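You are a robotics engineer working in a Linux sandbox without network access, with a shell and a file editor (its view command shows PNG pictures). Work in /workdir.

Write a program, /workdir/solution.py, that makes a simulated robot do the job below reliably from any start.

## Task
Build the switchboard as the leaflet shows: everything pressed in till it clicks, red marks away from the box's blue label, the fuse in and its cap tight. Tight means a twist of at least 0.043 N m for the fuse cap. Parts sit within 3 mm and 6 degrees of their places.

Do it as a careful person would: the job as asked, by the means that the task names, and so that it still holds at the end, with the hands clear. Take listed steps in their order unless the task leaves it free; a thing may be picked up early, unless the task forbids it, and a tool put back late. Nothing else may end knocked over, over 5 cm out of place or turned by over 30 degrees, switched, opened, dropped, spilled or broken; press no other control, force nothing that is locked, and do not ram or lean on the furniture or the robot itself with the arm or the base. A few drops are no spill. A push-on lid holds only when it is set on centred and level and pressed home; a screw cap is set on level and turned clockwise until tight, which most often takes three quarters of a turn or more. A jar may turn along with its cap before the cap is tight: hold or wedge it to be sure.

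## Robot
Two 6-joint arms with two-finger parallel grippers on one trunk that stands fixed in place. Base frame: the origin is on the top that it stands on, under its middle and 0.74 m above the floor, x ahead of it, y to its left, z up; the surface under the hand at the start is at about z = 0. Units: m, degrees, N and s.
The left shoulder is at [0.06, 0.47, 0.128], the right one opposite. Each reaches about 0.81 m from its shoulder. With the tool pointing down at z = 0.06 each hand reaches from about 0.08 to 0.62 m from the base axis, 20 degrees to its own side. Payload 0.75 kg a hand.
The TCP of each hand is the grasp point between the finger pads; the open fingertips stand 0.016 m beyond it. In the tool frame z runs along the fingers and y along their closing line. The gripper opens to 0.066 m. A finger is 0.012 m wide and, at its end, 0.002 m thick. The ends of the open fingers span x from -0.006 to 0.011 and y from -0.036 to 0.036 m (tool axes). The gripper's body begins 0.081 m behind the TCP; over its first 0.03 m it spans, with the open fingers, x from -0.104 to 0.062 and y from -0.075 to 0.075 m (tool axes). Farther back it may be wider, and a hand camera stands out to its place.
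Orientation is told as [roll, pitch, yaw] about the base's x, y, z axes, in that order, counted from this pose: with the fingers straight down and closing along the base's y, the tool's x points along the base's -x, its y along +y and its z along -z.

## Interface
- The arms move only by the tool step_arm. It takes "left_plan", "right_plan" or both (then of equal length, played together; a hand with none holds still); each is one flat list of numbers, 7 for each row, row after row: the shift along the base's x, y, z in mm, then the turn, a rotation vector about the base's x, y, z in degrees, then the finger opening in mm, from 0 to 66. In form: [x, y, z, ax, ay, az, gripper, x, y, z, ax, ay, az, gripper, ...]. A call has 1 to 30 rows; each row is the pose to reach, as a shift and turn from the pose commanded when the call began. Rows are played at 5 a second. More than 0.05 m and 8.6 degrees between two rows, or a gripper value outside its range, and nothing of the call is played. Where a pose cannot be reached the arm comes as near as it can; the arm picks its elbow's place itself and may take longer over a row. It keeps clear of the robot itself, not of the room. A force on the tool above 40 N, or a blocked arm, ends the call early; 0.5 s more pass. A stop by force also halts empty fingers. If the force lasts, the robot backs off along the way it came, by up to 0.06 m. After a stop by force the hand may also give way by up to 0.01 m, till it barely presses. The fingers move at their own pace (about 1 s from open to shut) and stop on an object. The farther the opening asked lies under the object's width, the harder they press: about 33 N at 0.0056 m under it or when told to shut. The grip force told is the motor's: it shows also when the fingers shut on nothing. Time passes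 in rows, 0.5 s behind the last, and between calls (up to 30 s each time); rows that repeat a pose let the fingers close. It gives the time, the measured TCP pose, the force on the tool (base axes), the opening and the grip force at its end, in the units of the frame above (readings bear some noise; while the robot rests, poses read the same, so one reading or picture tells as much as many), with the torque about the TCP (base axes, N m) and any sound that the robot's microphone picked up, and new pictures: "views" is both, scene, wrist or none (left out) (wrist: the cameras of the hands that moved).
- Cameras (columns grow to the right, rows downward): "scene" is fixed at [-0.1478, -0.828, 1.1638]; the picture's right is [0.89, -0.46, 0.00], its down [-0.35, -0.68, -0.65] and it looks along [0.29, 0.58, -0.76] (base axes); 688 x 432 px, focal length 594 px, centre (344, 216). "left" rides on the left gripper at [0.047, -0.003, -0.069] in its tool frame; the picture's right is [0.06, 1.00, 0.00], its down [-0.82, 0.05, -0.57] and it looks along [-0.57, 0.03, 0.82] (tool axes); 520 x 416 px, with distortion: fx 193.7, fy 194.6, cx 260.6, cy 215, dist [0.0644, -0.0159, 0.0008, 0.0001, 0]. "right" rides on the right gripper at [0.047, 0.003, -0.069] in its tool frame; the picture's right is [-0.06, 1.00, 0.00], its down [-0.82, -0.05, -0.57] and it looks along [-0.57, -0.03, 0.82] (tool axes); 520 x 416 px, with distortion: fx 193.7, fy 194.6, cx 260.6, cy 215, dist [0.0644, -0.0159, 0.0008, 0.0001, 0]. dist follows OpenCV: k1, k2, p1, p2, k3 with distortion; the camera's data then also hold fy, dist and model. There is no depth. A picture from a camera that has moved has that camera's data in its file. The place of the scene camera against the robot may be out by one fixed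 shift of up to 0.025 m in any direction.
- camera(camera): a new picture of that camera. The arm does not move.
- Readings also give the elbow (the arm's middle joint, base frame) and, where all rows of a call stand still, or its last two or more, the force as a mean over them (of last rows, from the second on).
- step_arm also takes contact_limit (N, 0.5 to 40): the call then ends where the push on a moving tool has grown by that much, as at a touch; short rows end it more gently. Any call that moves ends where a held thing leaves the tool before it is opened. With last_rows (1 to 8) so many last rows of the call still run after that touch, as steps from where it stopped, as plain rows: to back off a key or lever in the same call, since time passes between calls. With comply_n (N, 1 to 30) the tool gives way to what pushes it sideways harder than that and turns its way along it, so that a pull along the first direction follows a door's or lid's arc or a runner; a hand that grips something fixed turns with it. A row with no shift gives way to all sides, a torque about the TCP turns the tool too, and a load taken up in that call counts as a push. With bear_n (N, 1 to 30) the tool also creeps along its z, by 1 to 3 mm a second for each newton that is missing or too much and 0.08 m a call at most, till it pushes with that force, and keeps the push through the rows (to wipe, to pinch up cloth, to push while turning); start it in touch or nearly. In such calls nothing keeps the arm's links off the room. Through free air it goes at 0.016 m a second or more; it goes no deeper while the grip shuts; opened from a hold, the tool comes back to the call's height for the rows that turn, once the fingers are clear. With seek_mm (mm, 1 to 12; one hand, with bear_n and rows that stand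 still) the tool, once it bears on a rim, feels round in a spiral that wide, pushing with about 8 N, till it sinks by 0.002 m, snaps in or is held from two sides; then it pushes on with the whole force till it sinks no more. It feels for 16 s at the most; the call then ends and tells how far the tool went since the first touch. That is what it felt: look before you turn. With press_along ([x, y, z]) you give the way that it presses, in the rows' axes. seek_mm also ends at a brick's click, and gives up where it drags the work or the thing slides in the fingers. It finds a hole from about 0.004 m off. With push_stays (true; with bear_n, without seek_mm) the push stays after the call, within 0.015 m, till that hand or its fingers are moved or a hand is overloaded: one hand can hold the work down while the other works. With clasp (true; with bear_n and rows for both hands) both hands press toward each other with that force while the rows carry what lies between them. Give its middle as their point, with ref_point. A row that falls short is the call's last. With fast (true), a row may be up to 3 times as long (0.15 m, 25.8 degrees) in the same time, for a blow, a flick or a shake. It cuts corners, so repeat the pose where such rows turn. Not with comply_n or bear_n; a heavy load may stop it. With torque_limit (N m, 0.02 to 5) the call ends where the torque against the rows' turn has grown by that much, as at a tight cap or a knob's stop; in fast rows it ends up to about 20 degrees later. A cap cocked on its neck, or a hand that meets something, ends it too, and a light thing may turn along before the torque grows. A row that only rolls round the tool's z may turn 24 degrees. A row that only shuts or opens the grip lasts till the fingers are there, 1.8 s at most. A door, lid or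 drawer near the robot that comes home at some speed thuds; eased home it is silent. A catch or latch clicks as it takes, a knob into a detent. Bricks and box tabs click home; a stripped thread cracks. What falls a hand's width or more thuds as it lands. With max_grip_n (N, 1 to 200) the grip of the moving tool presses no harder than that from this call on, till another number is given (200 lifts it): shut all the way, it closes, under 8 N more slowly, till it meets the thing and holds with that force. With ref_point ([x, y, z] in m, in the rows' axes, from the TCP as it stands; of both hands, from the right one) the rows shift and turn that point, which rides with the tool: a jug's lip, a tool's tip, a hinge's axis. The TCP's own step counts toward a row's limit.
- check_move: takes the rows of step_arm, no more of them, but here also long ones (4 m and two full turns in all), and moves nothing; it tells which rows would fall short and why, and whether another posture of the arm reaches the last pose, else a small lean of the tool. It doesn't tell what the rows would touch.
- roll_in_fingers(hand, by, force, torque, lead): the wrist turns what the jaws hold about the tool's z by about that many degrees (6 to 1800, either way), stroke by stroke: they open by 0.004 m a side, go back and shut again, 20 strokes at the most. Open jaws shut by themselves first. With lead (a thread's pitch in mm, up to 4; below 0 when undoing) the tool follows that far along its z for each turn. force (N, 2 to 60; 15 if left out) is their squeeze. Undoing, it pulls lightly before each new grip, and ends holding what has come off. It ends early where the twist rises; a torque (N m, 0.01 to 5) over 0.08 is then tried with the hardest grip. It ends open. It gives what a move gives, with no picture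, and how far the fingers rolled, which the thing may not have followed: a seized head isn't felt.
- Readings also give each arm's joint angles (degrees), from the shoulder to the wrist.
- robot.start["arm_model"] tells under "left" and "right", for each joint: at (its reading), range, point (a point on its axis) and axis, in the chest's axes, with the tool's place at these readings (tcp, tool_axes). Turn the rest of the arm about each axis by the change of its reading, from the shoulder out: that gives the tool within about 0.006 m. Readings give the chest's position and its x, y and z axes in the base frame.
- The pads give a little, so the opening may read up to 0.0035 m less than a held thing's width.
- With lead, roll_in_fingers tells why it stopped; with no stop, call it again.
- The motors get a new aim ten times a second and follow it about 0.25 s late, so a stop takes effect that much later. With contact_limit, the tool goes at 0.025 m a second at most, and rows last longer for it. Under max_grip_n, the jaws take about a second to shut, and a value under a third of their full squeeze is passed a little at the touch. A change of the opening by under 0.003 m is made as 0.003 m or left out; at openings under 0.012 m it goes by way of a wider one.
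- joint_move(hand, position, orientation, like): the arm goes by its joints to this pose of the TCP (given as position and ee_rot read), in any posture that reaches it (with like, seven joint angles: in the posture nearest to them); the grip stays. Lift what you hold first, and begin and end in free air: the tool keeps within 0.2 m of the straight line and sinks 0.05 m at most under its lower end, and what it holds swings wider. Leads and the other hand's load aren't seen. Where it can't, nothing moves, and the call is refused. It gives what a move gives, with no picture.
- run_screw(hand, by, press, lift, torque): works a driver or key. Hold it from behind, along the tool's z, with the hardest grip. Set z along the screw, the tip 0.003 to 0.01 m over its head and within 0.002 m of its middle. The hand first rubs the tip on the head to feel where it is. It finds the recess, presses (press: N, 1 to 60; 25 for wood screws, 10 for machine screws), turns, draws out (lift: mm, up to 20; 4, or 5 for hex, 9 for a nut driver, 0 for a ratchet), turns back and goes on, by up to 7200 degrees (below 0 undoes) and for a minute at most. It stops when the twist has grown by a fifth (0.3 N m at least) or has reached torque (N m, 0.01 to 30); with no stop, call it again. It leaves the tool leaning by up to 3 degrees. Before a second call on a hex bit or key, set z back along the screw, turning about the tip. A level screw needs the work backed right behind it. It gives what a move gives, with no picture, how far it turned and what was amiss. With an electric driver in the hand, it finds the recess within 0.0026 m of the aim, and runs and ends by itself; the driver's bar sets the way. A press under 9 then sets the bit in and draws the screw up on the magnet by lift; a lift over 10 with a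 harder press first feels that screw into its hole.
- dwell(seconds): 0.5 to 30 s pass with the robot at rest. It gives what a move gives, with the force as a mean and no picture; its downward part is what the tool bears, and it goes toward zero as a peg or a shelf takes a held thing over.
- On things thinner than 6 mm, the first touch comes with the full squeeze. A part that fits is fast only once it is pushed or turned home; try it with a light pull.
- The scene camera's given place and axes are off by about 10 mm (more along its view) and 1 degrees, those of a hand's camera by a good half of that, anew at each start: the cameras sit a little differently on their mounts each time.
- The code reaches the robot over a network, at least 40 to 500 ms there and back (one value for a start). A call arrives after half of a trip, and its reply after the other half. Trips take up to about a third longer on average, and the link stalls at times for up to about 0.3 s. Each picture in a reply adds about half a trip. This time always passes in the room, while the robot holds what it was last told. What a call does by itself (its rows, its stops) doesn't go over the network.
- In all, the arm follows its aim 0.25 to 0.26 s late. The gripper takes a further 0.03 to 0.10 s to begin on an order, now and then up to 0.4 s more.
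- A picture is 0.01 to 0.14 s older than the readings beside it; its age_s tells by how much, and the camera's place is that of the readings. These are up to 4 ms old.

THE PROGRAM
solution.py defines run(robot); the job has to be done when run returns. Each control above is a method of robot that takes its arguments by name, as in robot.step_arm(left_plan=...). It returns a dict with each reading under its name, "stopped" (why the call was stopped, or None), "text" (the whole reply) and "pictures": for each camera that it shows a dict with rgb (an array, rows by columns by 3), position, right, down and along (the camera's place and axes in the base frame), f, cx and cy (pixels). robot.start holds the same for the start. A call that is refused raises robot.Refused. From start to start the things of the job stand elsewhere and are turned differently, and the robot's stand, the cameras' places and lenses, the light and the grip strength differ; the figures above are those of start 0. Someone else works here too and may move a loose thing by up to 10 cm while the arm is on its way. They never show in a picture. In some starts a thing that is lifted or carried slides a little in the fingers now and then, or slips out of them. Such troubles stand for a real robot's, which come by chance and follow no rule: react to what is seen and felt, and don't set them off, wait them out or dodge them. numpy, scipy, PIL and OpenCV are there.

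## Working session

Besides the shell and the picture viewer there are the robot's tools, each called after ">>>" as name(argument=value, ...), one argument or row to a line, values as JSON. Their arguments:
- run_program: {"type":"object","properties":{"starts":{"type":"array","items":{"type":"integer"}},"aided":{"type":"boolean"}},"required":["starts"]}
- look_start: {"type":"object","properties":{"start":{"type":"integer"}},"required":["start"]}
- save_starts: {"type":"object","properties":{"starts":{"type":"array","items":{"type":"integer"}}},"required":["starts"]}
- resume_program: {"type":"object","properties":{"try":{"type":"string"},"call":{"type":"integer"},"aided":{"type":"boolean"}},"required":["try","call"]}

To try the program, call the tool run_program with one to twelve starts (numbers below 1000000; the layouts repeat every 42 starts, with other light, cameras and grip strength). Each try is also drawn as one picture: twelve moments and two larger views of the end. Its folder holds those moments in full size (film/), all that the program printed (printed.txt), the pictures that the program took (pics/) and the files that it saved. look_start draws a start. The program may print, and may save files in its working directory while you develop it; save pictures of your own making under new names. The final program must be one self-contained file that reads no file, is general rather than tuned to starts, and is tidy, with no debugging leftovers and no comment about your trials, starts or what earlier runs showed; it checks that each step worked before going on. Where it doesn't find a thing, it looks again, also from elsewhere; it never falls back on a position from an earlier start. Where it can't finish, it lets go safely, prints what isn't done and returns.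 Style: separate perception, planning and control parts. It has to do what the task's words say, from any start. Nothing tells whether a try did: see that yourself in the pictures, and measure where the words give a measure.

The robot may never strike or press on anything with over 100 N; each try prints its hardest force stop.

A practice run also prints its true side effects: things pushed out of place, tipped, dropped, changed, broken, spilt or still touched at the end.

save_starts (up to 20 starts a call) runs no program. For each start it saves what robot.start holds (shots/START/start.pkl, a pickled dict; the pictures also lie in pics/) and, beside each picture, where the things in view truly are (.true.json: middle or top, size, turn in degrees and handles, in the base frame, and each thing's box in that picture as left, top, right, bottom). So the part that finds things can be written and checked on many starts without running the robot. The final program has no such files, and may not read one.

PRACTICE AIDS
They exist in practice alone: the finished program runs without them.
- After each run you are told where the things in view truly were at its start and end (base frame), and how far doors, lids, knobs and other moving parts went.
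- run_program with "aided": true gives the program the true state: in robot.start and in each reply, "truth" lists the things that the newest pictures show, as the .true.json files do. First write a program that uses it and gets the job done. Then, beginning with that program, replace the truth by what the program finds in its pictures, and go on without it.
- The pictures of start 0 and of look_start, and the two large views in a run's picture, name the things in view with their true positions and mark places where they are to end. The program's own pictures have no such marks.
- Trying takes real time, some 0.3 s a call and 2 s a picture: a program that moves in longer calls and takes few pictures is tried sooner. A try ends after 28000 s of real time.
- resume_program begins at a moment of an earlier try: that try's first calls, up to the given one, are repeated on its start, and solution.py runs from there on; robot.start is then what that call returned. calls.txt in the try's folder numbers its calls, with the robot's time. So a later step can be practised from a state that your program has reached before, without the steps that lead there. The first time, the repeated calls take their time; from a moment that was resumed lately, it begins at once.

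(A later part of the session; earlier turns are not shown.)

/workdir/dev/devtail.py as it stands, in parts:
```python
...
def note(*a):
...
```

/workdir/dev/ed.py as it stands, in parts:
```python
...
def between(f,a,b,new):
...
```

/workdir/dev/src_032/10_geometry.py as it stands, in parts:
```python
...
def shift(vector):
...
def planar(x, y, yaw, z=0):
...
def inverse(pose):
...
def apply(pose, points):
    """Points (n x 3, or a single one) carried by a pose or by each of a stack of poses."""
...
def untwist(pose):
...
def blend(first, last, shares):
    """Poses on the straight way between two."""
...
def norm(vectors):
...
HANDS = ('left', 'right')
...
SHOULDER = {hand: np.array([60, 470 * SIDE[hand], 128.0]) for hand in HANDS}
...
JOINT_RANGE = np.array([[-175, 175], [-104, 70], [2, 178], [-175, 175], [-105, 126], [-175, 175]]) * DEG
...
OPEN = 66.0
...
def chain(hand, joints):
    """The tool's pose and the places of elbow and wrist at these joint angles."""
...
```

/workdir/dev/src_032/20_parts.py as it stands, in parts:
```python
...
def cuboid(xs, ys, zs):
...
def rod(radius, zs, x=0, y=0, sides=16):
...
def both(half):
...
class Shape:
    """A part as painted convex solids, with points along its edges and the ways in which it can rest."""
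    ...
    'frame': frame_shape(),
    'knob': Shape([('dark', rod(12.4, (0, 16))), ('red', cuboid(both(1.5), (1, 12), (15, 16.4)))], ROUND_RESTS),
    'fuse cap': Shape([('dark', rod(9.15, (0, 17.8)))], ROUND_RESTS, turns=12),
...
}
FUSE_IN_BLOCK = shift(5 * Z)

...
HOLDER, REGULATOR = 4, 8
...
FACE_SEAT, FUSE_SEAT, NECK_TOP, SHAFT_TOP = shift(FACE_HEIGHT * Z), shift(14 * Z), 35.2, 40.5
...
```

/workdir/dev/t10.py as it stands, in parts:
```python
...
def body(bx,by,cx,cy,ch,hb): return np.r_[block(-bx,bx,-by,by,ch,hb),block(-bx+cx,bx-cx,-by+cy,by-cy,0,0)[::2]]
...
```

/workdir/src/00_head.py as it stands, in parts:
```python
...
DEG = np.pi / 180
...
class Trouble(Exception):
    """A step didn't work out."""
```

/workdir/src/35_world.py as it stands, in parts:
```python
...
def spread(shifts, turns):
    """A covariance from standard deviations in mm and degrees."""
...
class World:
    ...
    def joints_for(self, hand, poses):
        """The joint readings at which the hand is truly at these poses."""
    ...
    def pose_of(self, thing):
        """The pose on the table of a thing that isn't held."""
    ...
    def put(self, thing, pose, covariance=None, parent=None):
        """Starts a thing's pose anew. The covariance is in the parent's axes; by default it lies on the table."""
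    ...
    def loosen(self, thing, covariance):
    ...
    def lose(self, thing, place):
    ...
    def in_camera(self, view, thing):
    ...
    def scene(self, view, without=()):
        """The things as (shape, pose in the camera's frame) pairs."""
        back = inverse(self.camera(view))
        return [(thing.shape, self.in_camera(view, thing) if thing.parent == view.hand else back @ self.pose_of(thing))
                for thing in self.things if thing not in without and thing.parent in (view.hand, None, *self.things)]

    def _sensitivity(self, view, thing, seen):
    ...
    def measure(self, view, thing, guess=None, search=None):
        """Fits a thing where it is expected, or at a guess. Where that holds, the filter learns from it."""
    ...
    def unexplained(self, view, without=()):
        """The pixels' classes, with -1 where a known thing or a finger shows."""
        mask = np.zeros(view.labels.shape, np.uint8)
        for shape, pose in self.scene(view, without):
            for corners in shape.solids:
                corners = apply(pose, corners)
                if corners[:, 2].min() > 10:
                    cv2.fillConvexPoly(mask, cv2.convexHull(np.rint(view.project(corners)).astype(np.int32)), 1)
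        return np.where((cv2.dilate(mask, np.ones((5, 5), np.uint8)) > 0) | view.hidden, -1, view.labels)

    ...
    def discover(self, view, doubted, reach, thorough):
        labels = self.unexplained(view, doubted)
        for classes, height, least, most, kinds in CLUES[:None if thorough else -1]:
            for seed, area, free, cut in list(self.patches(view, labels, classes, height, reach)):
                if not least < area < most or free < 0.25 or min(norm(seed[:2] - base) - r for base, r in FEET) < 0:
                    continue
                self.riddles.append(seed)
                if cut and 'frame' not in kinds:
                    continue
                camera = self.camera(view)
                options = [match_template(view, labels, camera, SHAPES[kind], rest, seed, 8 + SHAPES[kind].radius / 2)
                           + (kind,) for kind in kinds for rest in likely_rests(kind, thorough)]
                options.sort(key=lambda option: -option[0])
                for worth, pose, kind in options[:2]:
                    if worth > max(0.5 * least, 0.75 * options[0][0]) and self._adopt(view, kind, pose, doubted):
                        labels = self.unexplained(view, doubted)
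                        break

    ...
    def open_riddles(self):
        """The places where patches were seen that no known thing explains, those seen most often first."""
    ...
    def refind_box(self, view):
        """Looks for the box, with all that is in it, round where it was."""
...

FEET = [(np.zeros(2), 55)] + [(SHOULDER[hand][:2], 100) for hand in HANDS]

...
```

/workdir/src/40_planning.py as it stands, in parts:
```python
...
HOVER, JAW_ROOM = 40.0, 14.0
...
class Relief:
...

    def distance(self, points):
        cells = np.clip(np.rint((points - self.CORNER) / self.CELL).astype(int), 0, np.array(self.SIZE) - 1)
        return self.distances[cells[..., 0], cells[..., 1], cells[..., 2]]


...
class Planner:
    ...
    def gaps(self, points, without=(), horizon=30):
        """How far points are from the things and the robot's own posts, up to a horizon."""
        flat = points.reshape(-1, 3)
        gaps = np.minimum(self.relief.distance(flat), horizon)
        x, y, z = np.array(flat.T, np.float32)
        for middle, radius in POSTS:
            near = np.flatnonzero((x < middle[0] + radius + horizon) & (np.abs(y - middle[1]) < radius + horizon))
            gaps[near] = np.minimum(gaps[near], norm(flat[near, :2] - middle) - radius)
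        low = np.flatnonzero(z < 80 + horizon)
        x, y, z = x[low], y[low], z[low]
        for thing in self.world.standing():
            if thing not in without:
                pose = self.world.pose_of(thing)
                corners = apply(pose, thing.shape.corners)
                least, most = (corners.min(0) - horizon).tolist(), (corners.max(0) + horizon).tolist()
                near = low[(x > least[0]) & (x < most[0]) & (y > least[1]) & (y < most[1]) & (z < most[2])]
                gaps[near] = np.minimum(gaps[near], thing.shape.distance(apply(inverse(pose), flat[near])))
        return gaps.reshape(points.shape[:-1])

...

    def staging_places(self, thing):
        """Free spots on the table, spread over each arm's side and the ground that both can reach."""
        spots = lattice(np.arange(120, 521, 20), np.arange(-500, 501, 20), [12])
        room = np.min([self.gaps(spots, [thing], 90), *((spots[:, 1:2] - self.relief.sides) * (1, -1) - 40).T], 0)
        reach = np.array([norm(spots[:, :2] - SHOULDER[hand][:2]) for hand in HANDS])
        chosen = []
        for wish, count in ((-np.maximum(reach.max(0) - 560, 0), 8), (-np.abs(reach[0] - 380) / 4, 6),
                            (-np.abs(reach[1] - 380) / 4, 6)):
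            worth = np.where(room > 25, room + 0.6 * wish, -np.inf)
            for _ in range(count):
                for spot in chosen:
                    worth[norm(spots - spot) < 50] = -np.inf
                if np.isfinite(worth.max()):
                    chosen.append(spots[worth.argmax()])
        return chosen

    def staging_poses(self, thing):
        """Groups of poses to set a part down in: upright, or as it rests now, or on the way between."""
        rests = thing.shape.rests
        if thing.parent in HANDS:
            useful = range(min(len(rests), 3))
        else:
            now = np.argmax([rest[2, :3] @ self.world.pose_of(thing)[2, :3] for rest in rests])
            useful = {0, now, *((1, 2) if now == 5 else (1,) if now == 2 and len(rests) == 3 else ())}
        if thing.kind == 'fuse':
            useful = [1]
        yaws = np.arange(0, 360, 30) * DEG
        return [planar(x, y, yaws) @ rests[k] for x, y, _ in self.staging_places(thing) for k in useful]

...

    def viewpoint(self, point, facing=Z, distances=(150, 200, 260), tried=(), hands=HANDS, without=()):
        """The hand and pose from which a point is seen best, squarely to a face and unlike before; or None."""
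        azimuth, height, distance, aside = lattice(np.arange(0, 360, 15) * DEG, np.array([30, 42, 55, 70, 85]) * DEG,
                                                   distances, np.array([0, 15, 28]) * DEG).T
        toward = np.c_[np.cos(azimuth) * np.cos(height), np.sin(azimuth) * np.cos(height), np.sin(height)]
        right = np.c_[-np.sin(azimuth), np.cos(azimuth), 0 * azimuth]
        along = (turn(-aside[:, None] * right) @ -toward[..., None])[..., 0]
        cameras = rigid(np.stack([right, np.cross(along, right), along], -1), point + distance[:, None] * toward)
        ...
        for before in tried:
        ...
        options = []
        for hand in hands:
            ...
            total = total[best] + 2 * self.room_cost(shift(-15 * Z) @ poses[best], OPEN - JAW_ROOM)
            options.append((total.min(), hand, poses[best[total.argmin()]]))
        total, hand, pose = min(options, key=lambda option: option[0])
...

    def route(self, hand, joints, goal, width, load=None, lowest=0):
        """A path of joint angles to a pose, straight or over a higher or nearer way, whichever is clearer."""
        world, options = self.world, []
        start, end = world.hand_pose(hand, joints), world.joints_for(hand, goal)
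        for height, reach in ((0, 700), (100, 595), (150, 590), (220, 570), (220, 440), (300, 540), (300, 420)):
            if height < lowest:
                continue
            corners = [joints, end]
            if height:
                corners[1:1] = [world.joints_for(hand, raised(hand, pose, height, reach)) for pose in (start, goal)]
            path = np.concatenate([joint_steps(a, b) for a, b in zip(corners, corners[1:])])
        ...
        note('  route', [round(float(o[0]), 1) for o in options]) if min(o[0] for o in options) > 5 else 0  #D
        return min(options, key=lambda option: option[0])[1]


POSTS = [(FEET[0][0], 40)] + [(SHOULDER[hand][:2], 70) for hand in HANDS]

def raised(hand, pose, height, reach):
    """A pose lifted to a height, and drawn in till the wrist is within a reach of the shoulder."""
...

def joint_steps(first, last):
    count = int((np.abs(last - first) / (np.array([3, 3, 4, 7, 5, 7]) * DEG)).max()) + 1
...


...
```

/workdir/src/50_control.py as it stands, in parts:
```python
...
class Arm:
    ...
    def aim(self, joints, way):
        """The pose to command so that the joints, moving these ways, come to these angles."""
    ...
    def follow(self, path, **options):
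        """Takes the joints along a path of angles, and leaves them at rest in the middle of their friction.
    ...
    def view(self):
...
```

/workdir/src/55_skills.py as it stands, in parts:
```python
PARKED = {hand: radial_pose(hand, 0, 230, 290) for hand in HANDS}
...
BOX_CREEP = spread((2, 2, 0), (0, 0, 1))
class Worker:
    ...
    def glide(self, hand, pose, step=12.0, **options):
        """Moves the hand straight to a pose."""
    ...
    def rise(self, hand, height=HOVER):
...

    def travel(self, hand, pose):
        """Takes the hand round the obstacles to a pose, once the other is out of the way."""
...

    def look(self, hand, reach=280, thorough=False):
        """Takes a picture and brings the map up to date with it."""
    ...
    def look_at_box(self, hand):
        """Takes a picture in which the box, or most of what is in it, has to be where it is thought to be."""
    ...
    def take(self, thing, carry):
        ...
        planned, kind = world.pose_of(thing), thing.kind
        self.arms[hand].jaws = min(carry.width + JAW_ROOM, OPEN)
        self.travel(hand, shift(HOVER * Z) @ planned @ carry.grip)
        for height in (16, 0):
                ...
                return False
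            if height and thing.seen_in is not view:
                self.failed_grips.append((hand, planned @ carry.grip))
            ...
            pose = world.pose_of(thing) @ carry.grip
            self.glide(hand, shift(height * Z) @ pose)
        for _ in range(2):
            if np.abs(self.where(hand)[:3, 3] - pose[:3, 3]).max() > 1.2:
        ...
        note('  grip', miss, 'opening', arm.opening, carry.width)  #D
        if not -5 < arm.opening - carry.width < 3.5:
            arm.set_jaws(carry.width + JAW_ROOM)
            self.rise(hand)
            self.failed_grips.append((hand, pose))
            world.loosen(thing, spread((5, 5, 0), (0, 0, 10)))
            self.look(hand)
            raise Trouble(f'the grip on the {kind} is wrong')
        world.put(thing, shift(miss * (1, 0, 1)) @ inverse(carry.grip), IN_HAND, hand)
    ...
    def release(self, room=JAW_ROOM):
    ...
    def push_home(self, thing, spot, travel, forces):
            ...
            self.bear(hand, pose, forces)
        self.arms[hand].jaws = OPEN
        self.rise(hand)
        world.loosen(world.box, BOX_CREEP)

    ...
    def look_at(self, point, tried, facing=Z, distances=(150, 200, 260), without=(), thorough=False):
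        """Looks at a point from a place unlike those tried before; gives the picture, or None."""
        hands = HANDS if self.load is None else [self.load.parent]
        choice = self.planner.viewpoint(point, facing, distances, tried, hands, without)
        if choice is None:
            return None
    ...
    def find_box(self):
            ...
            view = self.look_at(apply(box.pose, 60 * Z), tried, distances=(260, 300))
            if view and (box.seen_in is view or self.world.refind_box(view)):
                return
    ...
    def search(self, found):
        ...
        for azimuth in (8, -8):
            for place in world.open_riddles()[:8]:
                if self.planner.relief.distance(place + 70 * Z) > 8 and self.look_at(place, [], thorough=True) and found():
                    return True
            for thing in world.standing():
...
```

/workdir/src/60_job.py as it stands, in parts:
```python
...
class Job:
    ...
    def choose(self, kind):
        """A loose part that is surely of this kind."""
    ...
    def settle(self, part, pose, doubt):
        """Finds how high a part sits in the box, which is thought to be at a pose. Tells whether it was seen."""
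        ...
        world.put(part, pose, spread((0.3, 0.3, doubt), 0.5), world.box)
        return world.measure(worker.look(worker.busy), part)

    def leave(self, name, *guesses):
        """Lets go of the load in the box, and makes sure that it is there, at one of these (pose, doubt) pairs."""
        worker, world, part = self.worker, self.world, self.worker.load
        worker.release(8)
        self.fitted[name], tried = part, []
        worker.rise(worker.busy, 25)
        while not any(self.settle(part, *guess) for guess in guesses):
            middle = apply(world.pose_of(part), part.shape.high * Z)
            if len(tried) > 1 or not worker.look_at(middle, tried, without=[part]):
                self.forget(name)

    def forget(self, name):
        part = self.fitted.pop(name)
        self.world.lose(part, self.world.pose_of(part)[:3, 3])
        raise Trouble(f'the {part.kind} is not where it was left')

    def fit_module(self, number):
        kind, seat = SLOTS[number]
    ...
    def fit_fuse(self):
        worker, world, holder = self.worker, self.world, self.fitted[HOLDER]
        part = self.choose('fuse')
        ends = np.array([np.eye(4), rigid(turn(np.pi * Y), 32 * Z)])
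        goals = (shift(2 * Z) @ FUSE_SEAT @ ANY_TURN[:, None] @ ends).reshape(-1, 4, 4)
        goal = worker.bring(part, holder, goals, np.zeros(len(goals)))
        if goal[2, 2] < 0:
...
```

View /workdir/dev/m1.png

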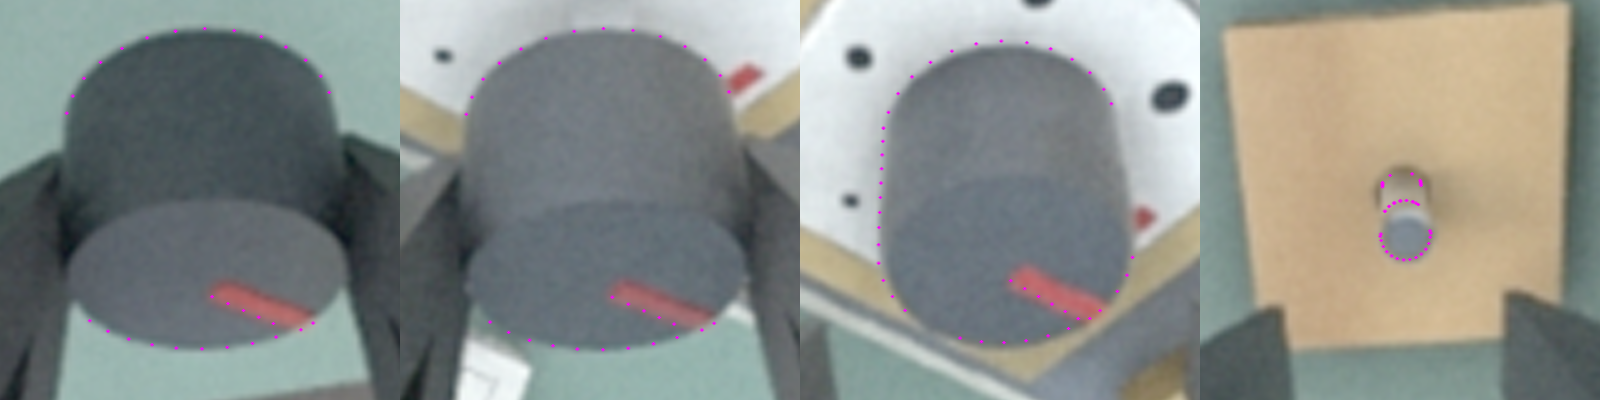

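```bash
cd /workdir; dev/e <<'E'
# parts: knob mark, fixtures
sub(P,"('red', cuboid(both(1.5), (1, 12), (15, 16.4)))","('red', cuboid(both(1.5), (1, 12), (15, 16.1)))")
sub(P,"FUSE_IN_BLOCK =","""# The robot's own footings: each arm's plate and column, and the post between the arms.
ARM_FOOT = Shape([('dark', apply(planar(0, 0, np.pi / 8), rod(108, (0, 12), sides=8))), ('dark', rod(61, (0, 85), sides=12))], [], spacing=50)
POST = Shape([('white', rod(50, (0, 30), sides=12)), ('dark', rod(30, (0, 200), sides=8))], [], spacing=50)
FOOTINGS = [(ARM_FOOT, shift(SHOULDER[hand] * (1, 1, 0))) for hand in HANDS] + [(POST, np.eye(4))]
FUSE_IN_BLOCK =""")
sub(P,'''    def distance(self, points):''','''    def gap(self, points):
        """From the nearest solid's farthest plane: a close lower bound of the distance."""
        return np.maximum.reduceat(points @ self.planes[:, :3].T + self.planes[:, 3], self.first_plane, axis=-1).min(-1)

    def distance(self, points):''')
sub(W,'''        return [(thing.shape, self.in_camera(view, thing) if thing.parent == view.hand else back @ self.pose_of(thing))
                for thing in self.things if thing not in without and thing.parent in (view.hand, None, *self.things)]''',
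'''        return [(thing.shape, self.in_camera(view, thing) if thing.parent == view.hand else back @ self.pose_of(thing))
                for thing in self.things if thing not in without and thing.parent in (view.hand, None, *self.things)
                ] + [(shape, back @ pose) for shape, pose in FOOTINGS]''')
sub(W,'"""The things as (shape, pose in the camera\'s frame) pairs."""','"""The things and the robot\'s footings as (shape, pose in the camera\'s frame) pairs."""')
sub(W,"""        for shape, pose in self.scene(view, without):
            for corners""","""        for shape, pose in self.scene(view, without)[:-len(FOOTINGS)]:
            for corners""")
sub(W,"min(norm(seed[:2] - base) - r for base, r in FEET) < 0","min(norm(seed[:2] - base) - r for base, r in FEET) < 0")
sub(W,"FEET = [(np.zeros(2), 55)] + [(SHOULDER[hand][:2], 100) for hand in HANDS]","FEET = [(np.zeros(2), 55)] + [(SHOULDER[hand][:2], 100) for hand in HANDS]")
sub(L,"""        low = np.flatnonzero(z < 80 + horizon)
        x, y, z = x[low], y[low], z[low]
""","""        low = np.flatnonzero(z < 80 + horizon)
        x, y, z = x[low], y[low], z[low]
        for shape, pose in FOOTINGS:
            near = low[(x < pose[0, 3] + shape.high[0] + horizon) & (np.abs(y - pose[1, 3]) < shape.high[1] + horizon)]
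            gaps[near] = np.minimum(gaps[near], shape.gap(flat[near] - pose[:3, 3]))
""")
# planning
between(L,"        if thing.parent in HANDS:\n            useful","        if thing.kind == 'fuse':\n            useful",'''        up = -thing.pose[2, :3] if thing.parent in HANDS else self.world.pose_of(thing)[2, :3]
        now = np.argmax([rest[2, :3] @ up for rest in rests])
        useful = {0, now, *((1, 2) if now == 5 or thing.parent in HANDS else (1,) if now == 2 and len(rests) == 3 else ())}
        useful &= set(range(len(rests)))
''')
between(L,"    def viewpoint(","        azimuth, height",'''    def viewpoints(self, point, facing=Z, distances=(150, 200, 260), tried=(), hands=HANDS, without=()):
        """Hands and poses from which a point is seen squarely to a face and unlike before, the best first."""
''')
between(L,"            options.append((total.min(), hand, poses[best[total.argmin()]]))","    def route(",'''            options += [(worth, hand, pose) for worth, pose in zip(total, poses[best]) if worth < 18]
        options.sort(key=lambda option: option[0])
        while options:
            _, hand, pose = options[0]
            yield hand, pose
            options = [option for option in options if option[1] != hand or norm(option[2][:3, 3] - pose[:3, 3]) > 45]

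''')
between(L,"    def route(","        world, options",'''    def routes(self, hand, joints, goal, width, load=None):
        """Paths of joint angles to a pose, straight or over a higher or nearer way, the clearest first."""
''')
sub(L,"            if height < lowest:\n                continue\n","")
sub(L,"corners[1:1] = [world.joints_for(hand, raised(hand, pose, height, reach)) for pose in (start, goal)]","corners[1:1] = [within_range(world.joints_for(hand, raised(hand, pose, height, reach))) for pose in (start, goal)]")
sub(L,"        return min(options, key=lambda option: option[0])[1]\n\n\nPOSTS","""        options.sort(key=lambda option: option[0])
        return [path for cost, path in options if cost < 2 * options[0][0] + 25]


POSTS""")
sub(L,"def joint_steps(","""def within_range(joints):
    return np.clip(joints, JOINT_RANGE[:, 0] + 5 * DEG, JOINT_RANGE[:, 1] - 5 * DEG)


def near_the_body(poses):
    return min((norm(poses[..., :2, 3] - middle) - radius).min() for middle, radius in POSTS) < 170


def joint_steps(""")
# skills
between(S,"    def travel(self","    def look(self",'''    def change_to(self, hand):
        """Gets the other hand out of this one's way."""
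        if self.busy not in (None, hand):
            self.travel(self.busy, PARKED[self.busy])
        self.busy = hand

    def travel(self, hand, pose):
        """Takes the hand round the obstacles to a pose."""
        self.change_to(hand)
        arm = self.arms[hand]
        width = arm.jaws - JAW_ROOM if self.load is None else self.width
        for _ in range(2):
            paths = self.planner.routes(hand, arm.joints, pose, width, self.load)
            if self.follow(hand, next((path for path in paths if self.clears_body(hand, path, arm.jaws)), paths[0])):
                return
        raise Trouble(f'the {hand} arm was stopped on its way')

    def clears_body(self, hand, path, opening):
        """Asks the robot about a path of joint angles that comes near its own body."""
        arm, path = self.arms[hand], np.array(path)
        if not near_the_body(chain(hand, path)[0]):
            return True
        rows = np.reshape(arm.rows(arm.aim(path[::-len(path) // 30][::-1], 0)), (-1, 7))
        rows[:, 6] = opening
        text = self.robot.check_move(**{f'{hand}_plan': rows.ravel().tolist()})['text']
        note('   check', chain(hand, path[-1])[0][:3, 3], text[:150]) if 'short' in text else 0  #D
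        return 'body' not in text

    def reachable(self, hand, pose, width):
        """Rules out grips that have failed, and poses that the robot's own body is in the way of."""
        for other, failed in self.failed_grips:
            if other == hand and norm(pose[:3, 3] - failed[:3, 3]) < 15 and norm(untwist(inverse(failed) @ pose)[3:]) < 12 * DEG:
                return False
        if not near_the_body(pose):
            return True
        over = raised(hand, pose, 200, 580)
        descent = within_range(self.world.joints_for(hand, blend(over, shift(-3 * Z) @ pose, np.linspace(0, 1, 6))))
        return self.clears_body(hand, [*joint_steps(self.arms[hand].joints, descent[0]), *descent], min(width + JAW_ROOM, OPEN))

''')
sub(S,"""        self.arms[hand].jaws = min(carry.width + JAW_ROOM, OPEN)
        self.travel(""","""        if hand != self.busy:
            self.change_to(hand)
            if not self.reachable(hand, planned @ carry.grip, carry.width):
                return False
        arm.jaws = min(carry.width + JAW_ROOM, OPEN)
        self.travel(""")
sub(S,"""            if height and thing.seen_in is not view:""","""            if height and view not in (thing.seen_in, thing.parent and thing.parent.seen_in):""")
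sub(S,"""            self.glide(hand, shift(height * Z) @ pose)
        for _ in range(2):""","""            if not self.glide(hand, shift(height * Z) @ pose):
                self.failed_grips.append((hand, pose))
                raise Trouble(f'the hand could not get down to the {kind}')
        for _ in range(2):""")
sub(S,"""            world.loosen(thing, spread((5, 5, 0), (0, 0, 10)))
            self.look(hand)
""","""            if kind == 'fuse' and thing.parent is not None and arm.opening < 1 and thing.seen_in is not view:
                world.fuse_in_block = False
                world.lose(thing, pose[:3, 3])
            world.loosen(thing, spread((5, 5, 0), (0, 0, 10)))
            self.look(hand)
""")
sub(S,"""        if not -5 < arm.opening - carry.width < 3.5:
""","""        opening = arm.opening
        if not max(-5, -carry.width / 2) < opening - carry.width < 3.5:
""")
sub(S,"thing.parent is not None and arm.opening < 1 and","thing.parent is not None and opening < 1 and")
sub(S,"""        self.arms[hand].jaws = OPEN
        self.rise(hand)
        world.loosen(world.box, BOX_CREEP)""","""        self.rise(hand, 20)
        self.arms[hand].jaws = OPEN
        self.rise(hand, HOVER - 20)
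        world.loosen(world.box, BOX_CREEP)""")
sub(S,"""        choice = self.planner.viewpoint(point, facing, distances, tried, hands, without)
""","""        choices = itertools.islice(self.planner.viewpoints(point, facing, distances, tried, hands, without), 8)
        choice = next((choice for choice in choices if self.reachable(*choice, OPEN)), None)
""")
sub(S,"if view and (box.seen_in is view or self.world.refind_box(view)):","if view and self.world.refind_box(view):")
sub(S,"""                if self.planner.relief.distance(place + 70 * Z) > 8 and self.look_at(place, [], thorough=True) and found():
                    return True""","""                if self.look_at(place, [], thorough=True) and found():
                    return True""")
sub(S,"for place in world.open_riddles()[:8]:","for place in [place for place in world.open_riddles() if self.planner.in_the_open(place)][:8]:")
sub(L,"    def staging_places(",'''    def in_the_open(self, place):
        """Whether a place is on our side of the table, and clear of everything tall."""
        return self.relief.sides[0] < place[1] < SHOULDER['left'][1] + 30 and self.relief.distance(place + 70 * Z) > 24

    def staging_places(''')
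# job
sub(J,"return world.measure(worker.look(worker.busy), part)","return world.measure(worker.look_at_box(worker.busy), part)")
between(J,"        worker, world, holder = self.worker, self.world, self.fitted[HOLDER]\n        part = self.choose('fuse')","        ends = np.array","""        worker, world, holder = self.worker, self.world, self.fitted[HOLDER]
        if 'fuse' in self.fitted:
            return self.verify('fuse', (holder.pose @ FUSE_SEAT, 1))
        part = self.choose('fuse')
""")
between(J,"    def leave(self","    def forget(",'''    def leave(self, name, *guesses):
        """Lets go of the load in the box, and makes sure that it is there."""
        self.fitted[name] = self.worker.load
        self.worker.release(8)
        self.world.put(self.fitted[name], guesses[0][0], spread(1, 1), self.world.box)
        self.worker.rise(self.worker.busy, 25)
        self.verify(name, *guesses)

    def verify(self, name, *guesses):
        """Makes sure that a part is in the box, at one of these (pose, doubt) pairs."""
        part, tried = self.fitted[name], []
        while not any(self.settle(part, *guess) for guess in guesses):
            middle = apply(self.world.pose_of(part), part.shape.high * Z)
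            if len(tried) > 1 or not self.worker.look_at(middle, tried, without=[part]):
                self.forget(name)

''')
E
python dev/build.py; python dev/t13.py 033_start98 033_start124 033_start88 | cut -c1-900; cat dev/t15.py
```

```text
2383 lines
033_start98 True t 15.9 8.8 n 15
    box 3mm -0d q1.00 k999; frame 3mm -0d q1.00 k999; fuse h 3mm -0d q1.00 k0; block 3mm -0d q1.00 k999; fuse!=fuse holder 130mm -8d q0.00 k999; fuse c 3mm 2d q1.00 k999; socket 3mm -0d q1.00 k237; knob 2mm -2d q1.00 k999; bell p 3mm -0d q1.00 k272; pilot  3mm -1d q0.93 k161; socket 3mm -1d q1.00 k220; switch 3mm -0d q0.99 k697; switch 2mm -2d q0.80 k1; switch 3mm 0d q0.92 k35; frame 2mm -0d q1.00 k999
033_start124 True t 15.3 7.5 n 16
    box 4mm 0d q1.00 k999; block!=fuse 3mm -0d q1.00 k999; fuse!=fuse holder 139mm -4d q0.00 k999; knob 4mm -12d q0.93 k999; socket 3mm 0d q1.00 k151; fuse h 3mm -0d q0.92 k19; regula 3mm -1d q0.99 k400; socket 4mm -0d q1.00 k209; frame 4mm 0d q1.00 k999; pilot  4mm 0d q0.95 k144; bell p 4mm 0d q0.83 k807; fuse h!=switch 3mm -0d q0.80 k7; switch 4mm -0d q0.85 k8; fuse h!=switch 4mm 0d q0.52 k0; fuse c 3mm -8d q1.00 k999; frame 4mm 0d q1.00 k999
033_start88 True t 13.9 7.5 n 16
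    box 2mm -0d q1.00 k999; socket 4mm -0d q1.00 k230; block 4mm 0d q1.00 k999; fuse!=socket 107mm 4d q0.00 k999; frame 4mm 0d q1.00 k999; knob 3mm -7d q0.96 k999; fuse h 3mm 0d q0.94 k502; regula 3mm -0d q1.00 k428; switch 3mm 0d q0.99 k503; socket 1mm -0d q0.95 k150; fuse c!=switch 171mm 12d q1.00 k999; fuse h!=switch 1mm -1d q0.51 k0; switch!=bell push 2mm -0d q0.83 k15; switch 2mm 1d q0.85 k24; fuse h!=pilot light 1mm 1d q0.85 k0; frame 3mm 0d q0.94 k999
exec(open('/workdir/dev/t14.py').read().split("if __name__")[0])
LAY=pickle.load(open('/workdir/dev/layouts.pkl','rb')); rng=np.random.default_rng(0)
for k in (map(int,sys.argv[1:]) if sys.argv[1:] else range(42)):
    w=World(); P=Planner(w)
    for t in [t for t in LAY[k] if t['name'] in NAME]:
        kind=NAME[t['name']]; c=np.array(t['centre'])*1000; sh=SHAPES[kind]
        T=planar(c[0],c[1],t['yaw']*DEG)@(sh.rests[rng.integers(1,3)] if t['tilt']>60 else np.eye(4))
        if kind=='fuse': T=T@FUSE_IN_BLOCK
        th=w.add(kind,T)
        if kind=='box': w.box=th
    out=[]; note=lambda *a:out.append(a); simulate(w,P)
    print(k,len(out),[(a[1],round(a[2]),a[3][0][2:],a[3][-1][2:]) for a in out if a[3][0][3]>5 or a[3][-1][3]>7],flush=True)
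```

```bash
cd /workdir; dev/e <<'E'
sub(W,"('fuse holder', 'socket'))","('fuse holder', 'regulator'))")
E
python dev/t31.py 033_start98 85 -350 dev/m1.png; (python dev/t13.py 033_start117 033_start138 032_start101 | cut -c1-900) & python dev/t13.py 033_start98 033_start122 032_start107 | cut -c1-900; wait
```

```text
view 0 right 412 [([94.0, -354.0, 22.0], 795, np.float64(0.27), np.True_)]
view 1 right 361 [([78.0, -348.0, 22.0], 2548, np.float64(0.52), np.False_)]
  adopt? regulator True [  80. -351.   19.] score 0.59 in 0.97 around 0.84 shown 1.00 0
view 2 right 347 []
033_start117 True t 12.1 8.6 n 16
    box 6mm 0d q1.00 k999; frame 11mm 0d q0.92 k999; socket 8mm -0d q1.00 k346; regula 10mm 0d q1.00 k403; block 9mm 0d q0.98 k999; fuse!=switch 145mm -11d q0.00 k999; fuse c 8mm -8d q1.00 k999; knob 8mm 0d q0.98 k999; switch 9mm -1d q0.98 k258; switch 6mm 0d q0.96 k91; socket 7mm 1d q1.00 k309; fuse h 6mm 1d q0.99 k39; fuse h!=switch 4mm 1d q0.85 k0; pilot  5mm 0d q1.00 k462; bell p 5mm 1d q0.85 k999; frame 6mm 1d q1.00 k999
033_start138 True t 11.2 7.3 n 16
    box 11mm 0d q1.00 k999; regula 12mm -0d q1.00 k653; block 12mm -0d q1.00 k999; fuse!=switch 162mm -12d q0.00 k999; socket 11mm 0d q1.00 k156; fuse c 11mm 3d q1.00 k999; socket 11mm -0d q1.00 k187; frame 12mm 0d q1.00 k999; switch 11mm -0d q0.96 k316; fuse h!=switch 10mm -0d q0.86 k0; pilot  12mm -0d q0.96 k282; switch!=bell push 12mm -1d q0.95 k32; knob 11mm -1d q1.00 k999; fuse h 10mm 0d q0.92 k146; switch 10mm 0d q0.96 k11; frame 11mm -0d q1.00 k999
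032_start101 True t 12.4 8.2 n 16
    box 8mm 0d q1.00 k999; block 9mm -0d q0.99 k999; fuse!=box 216mm 5d q0.00 k999; regula 9mm 0d q0.99 k498; knob 8mm -5d q1.00 k999; fuse c!=regulator 173mm -4d q1.00 k999; fuse h 8mm 0d q0.97 k151; socket 9mm -0d q0.98 k153; socket 9mm 0d q0.99 k193; switch 9mm -0d q0.97 k16; fuse h!=bell push 10mm -0d q0.96 k0; frame 9mm 0d q0.81 k999; pilot  8mm -0d q0.95 k601; switch 8mm 0d q0.93 k375; switch 8mm 0d q0.99 k280; frame 9mm -0d q0.96 k999
033_start98 True t 16.1 8.4 n 16
    box 3mm -0d q1.00 k999; regula 4mm -0d q1.00 k230; frame 4mm -1d q1.00 k999; fuse h 3mm -0d q1.00 k0; block 3mm -0d q1.00 k999; fuse!=fuse holder 130mm -8d q0.00 k999; fuse c 4mm 2d q1.00 k999; socket 3mm -0d q1.00 k229; knob 3mm -2d q1.00 k999; bell p 2mm -0d q1.00 k278; pilot  2mm -1d q0.93 k161; socket 2mm -1d q1.00 k220; switch 2mm -1d q0.99 k697; switch 2mm -2d q0.81 k1; switch 3mm 0d q0.93 k35; frame 2mm -0d q1.00 k999
033_start122 True t 13.1 11.6 n 16
    box 1mm 1d q1.00 k999; block 3mm 0d q0.90 k999; fuse!=socket 178mm -8d q0.00 k999; fuse c 3mm -13d q0.99 k999; switch 1mm -2d q0.97 k328; frame 2mm -0d q1.00 k999; regula 1mm 0d q0.99 k544; socket 3mm 1d q1.00 k254; pilot  2mm 1d q0.99 k781; fuse h 3mm 1d q0.98 k0; knob 2mm 9d q0.96 k999; socket 3mm 1d q0.99 k217; switch 4mm 1d q0.80 k19; switch 3mm 1d q0.99 k117; bell p 2mm 1d q0.85 k999; frame 3mm 0d q1.00 k999
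032_start107 True t 13.3 8.7 n 16
    box 2mm -0d q1.00 k999; socket 1mm 0d q1.00 k239; block 1mm -0d q0.98 k999; fuse!=switch 176mm -10d q0.00 k999; switch 2mm -0d q1.00 k114; knob 2mm -2d q1.00 k999; socket 2mm 0d q1.00 k159; regula 1mm 0d q1.00 k367; frame 1mm 0d q0.95 k999; fuse c 2mm -11d q1.00 k999; fuse h 2mm -0d q1.00 k237; switch 3mm 0d q0.99 k197; switch 3mm -0d q0.96 k11; fuse h!=pilot light 4mm -0d q0.94 k0; frame 3mm 1d q1.00 k999; bell p 3mm -0d q0.83 k608
```

```bash
cd /workdir; python dev/build.py; wc -l src/* solution.py; ls runs | tail -12; ls dev
```

```text
2383 lines
    21 src/00_head.py
   144 src/10_geometry.py
   159 src/20_parts.py
   340 src/30_vision.py
   431 src/35_world.py
   419 src/40_planning.py
   113 src/50_control.py
   472 src/55_skills.py
   211 src/60_job.py
  2383 solution.py
  4693 total
030_start5
031_start5
032_start101
032_start107
032_start88
032_start96
033_start117
033_start122
033_start124
033_start138
033_start88
033_start98
__pycache__
arm.pkl
base.py
build.py
devtail.py
e
ed.py
fing.pkl
go.sh
kin.py
layouts.pkl
ld.py
m0.png
m1.png
m2.png
m3.png
miss_013_start18.png
miss_013_start40.png
mont.py
o1.txt
o2.txt
obs.pkl
off.py
replay.py
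src_019
src_028
src_032
sum.sh
t1.py
t10.py
t11.py
t12.py
t13.py
t14.py
t15.py
t16.py
t17.py
t18.py
t19.py
t2.py
t20.py
t21.py
t22.py
t23.py
t24.py
t25.py
t26.py
t27.py
t28.py
t29.py
t3.py
t30.py
t31.py
t32.py
t33.py
t34.py
t4.py
t5.py
t6.py
t7.py
t8.py
t9.py
vis.py
x_cap.py
x_frame.py
x_fric.py
x_fuse.py
x_go.py
x_ins.py
x_near.py
x_probe.py
x_rest.py
x_stiff.py
x_survey.py
```

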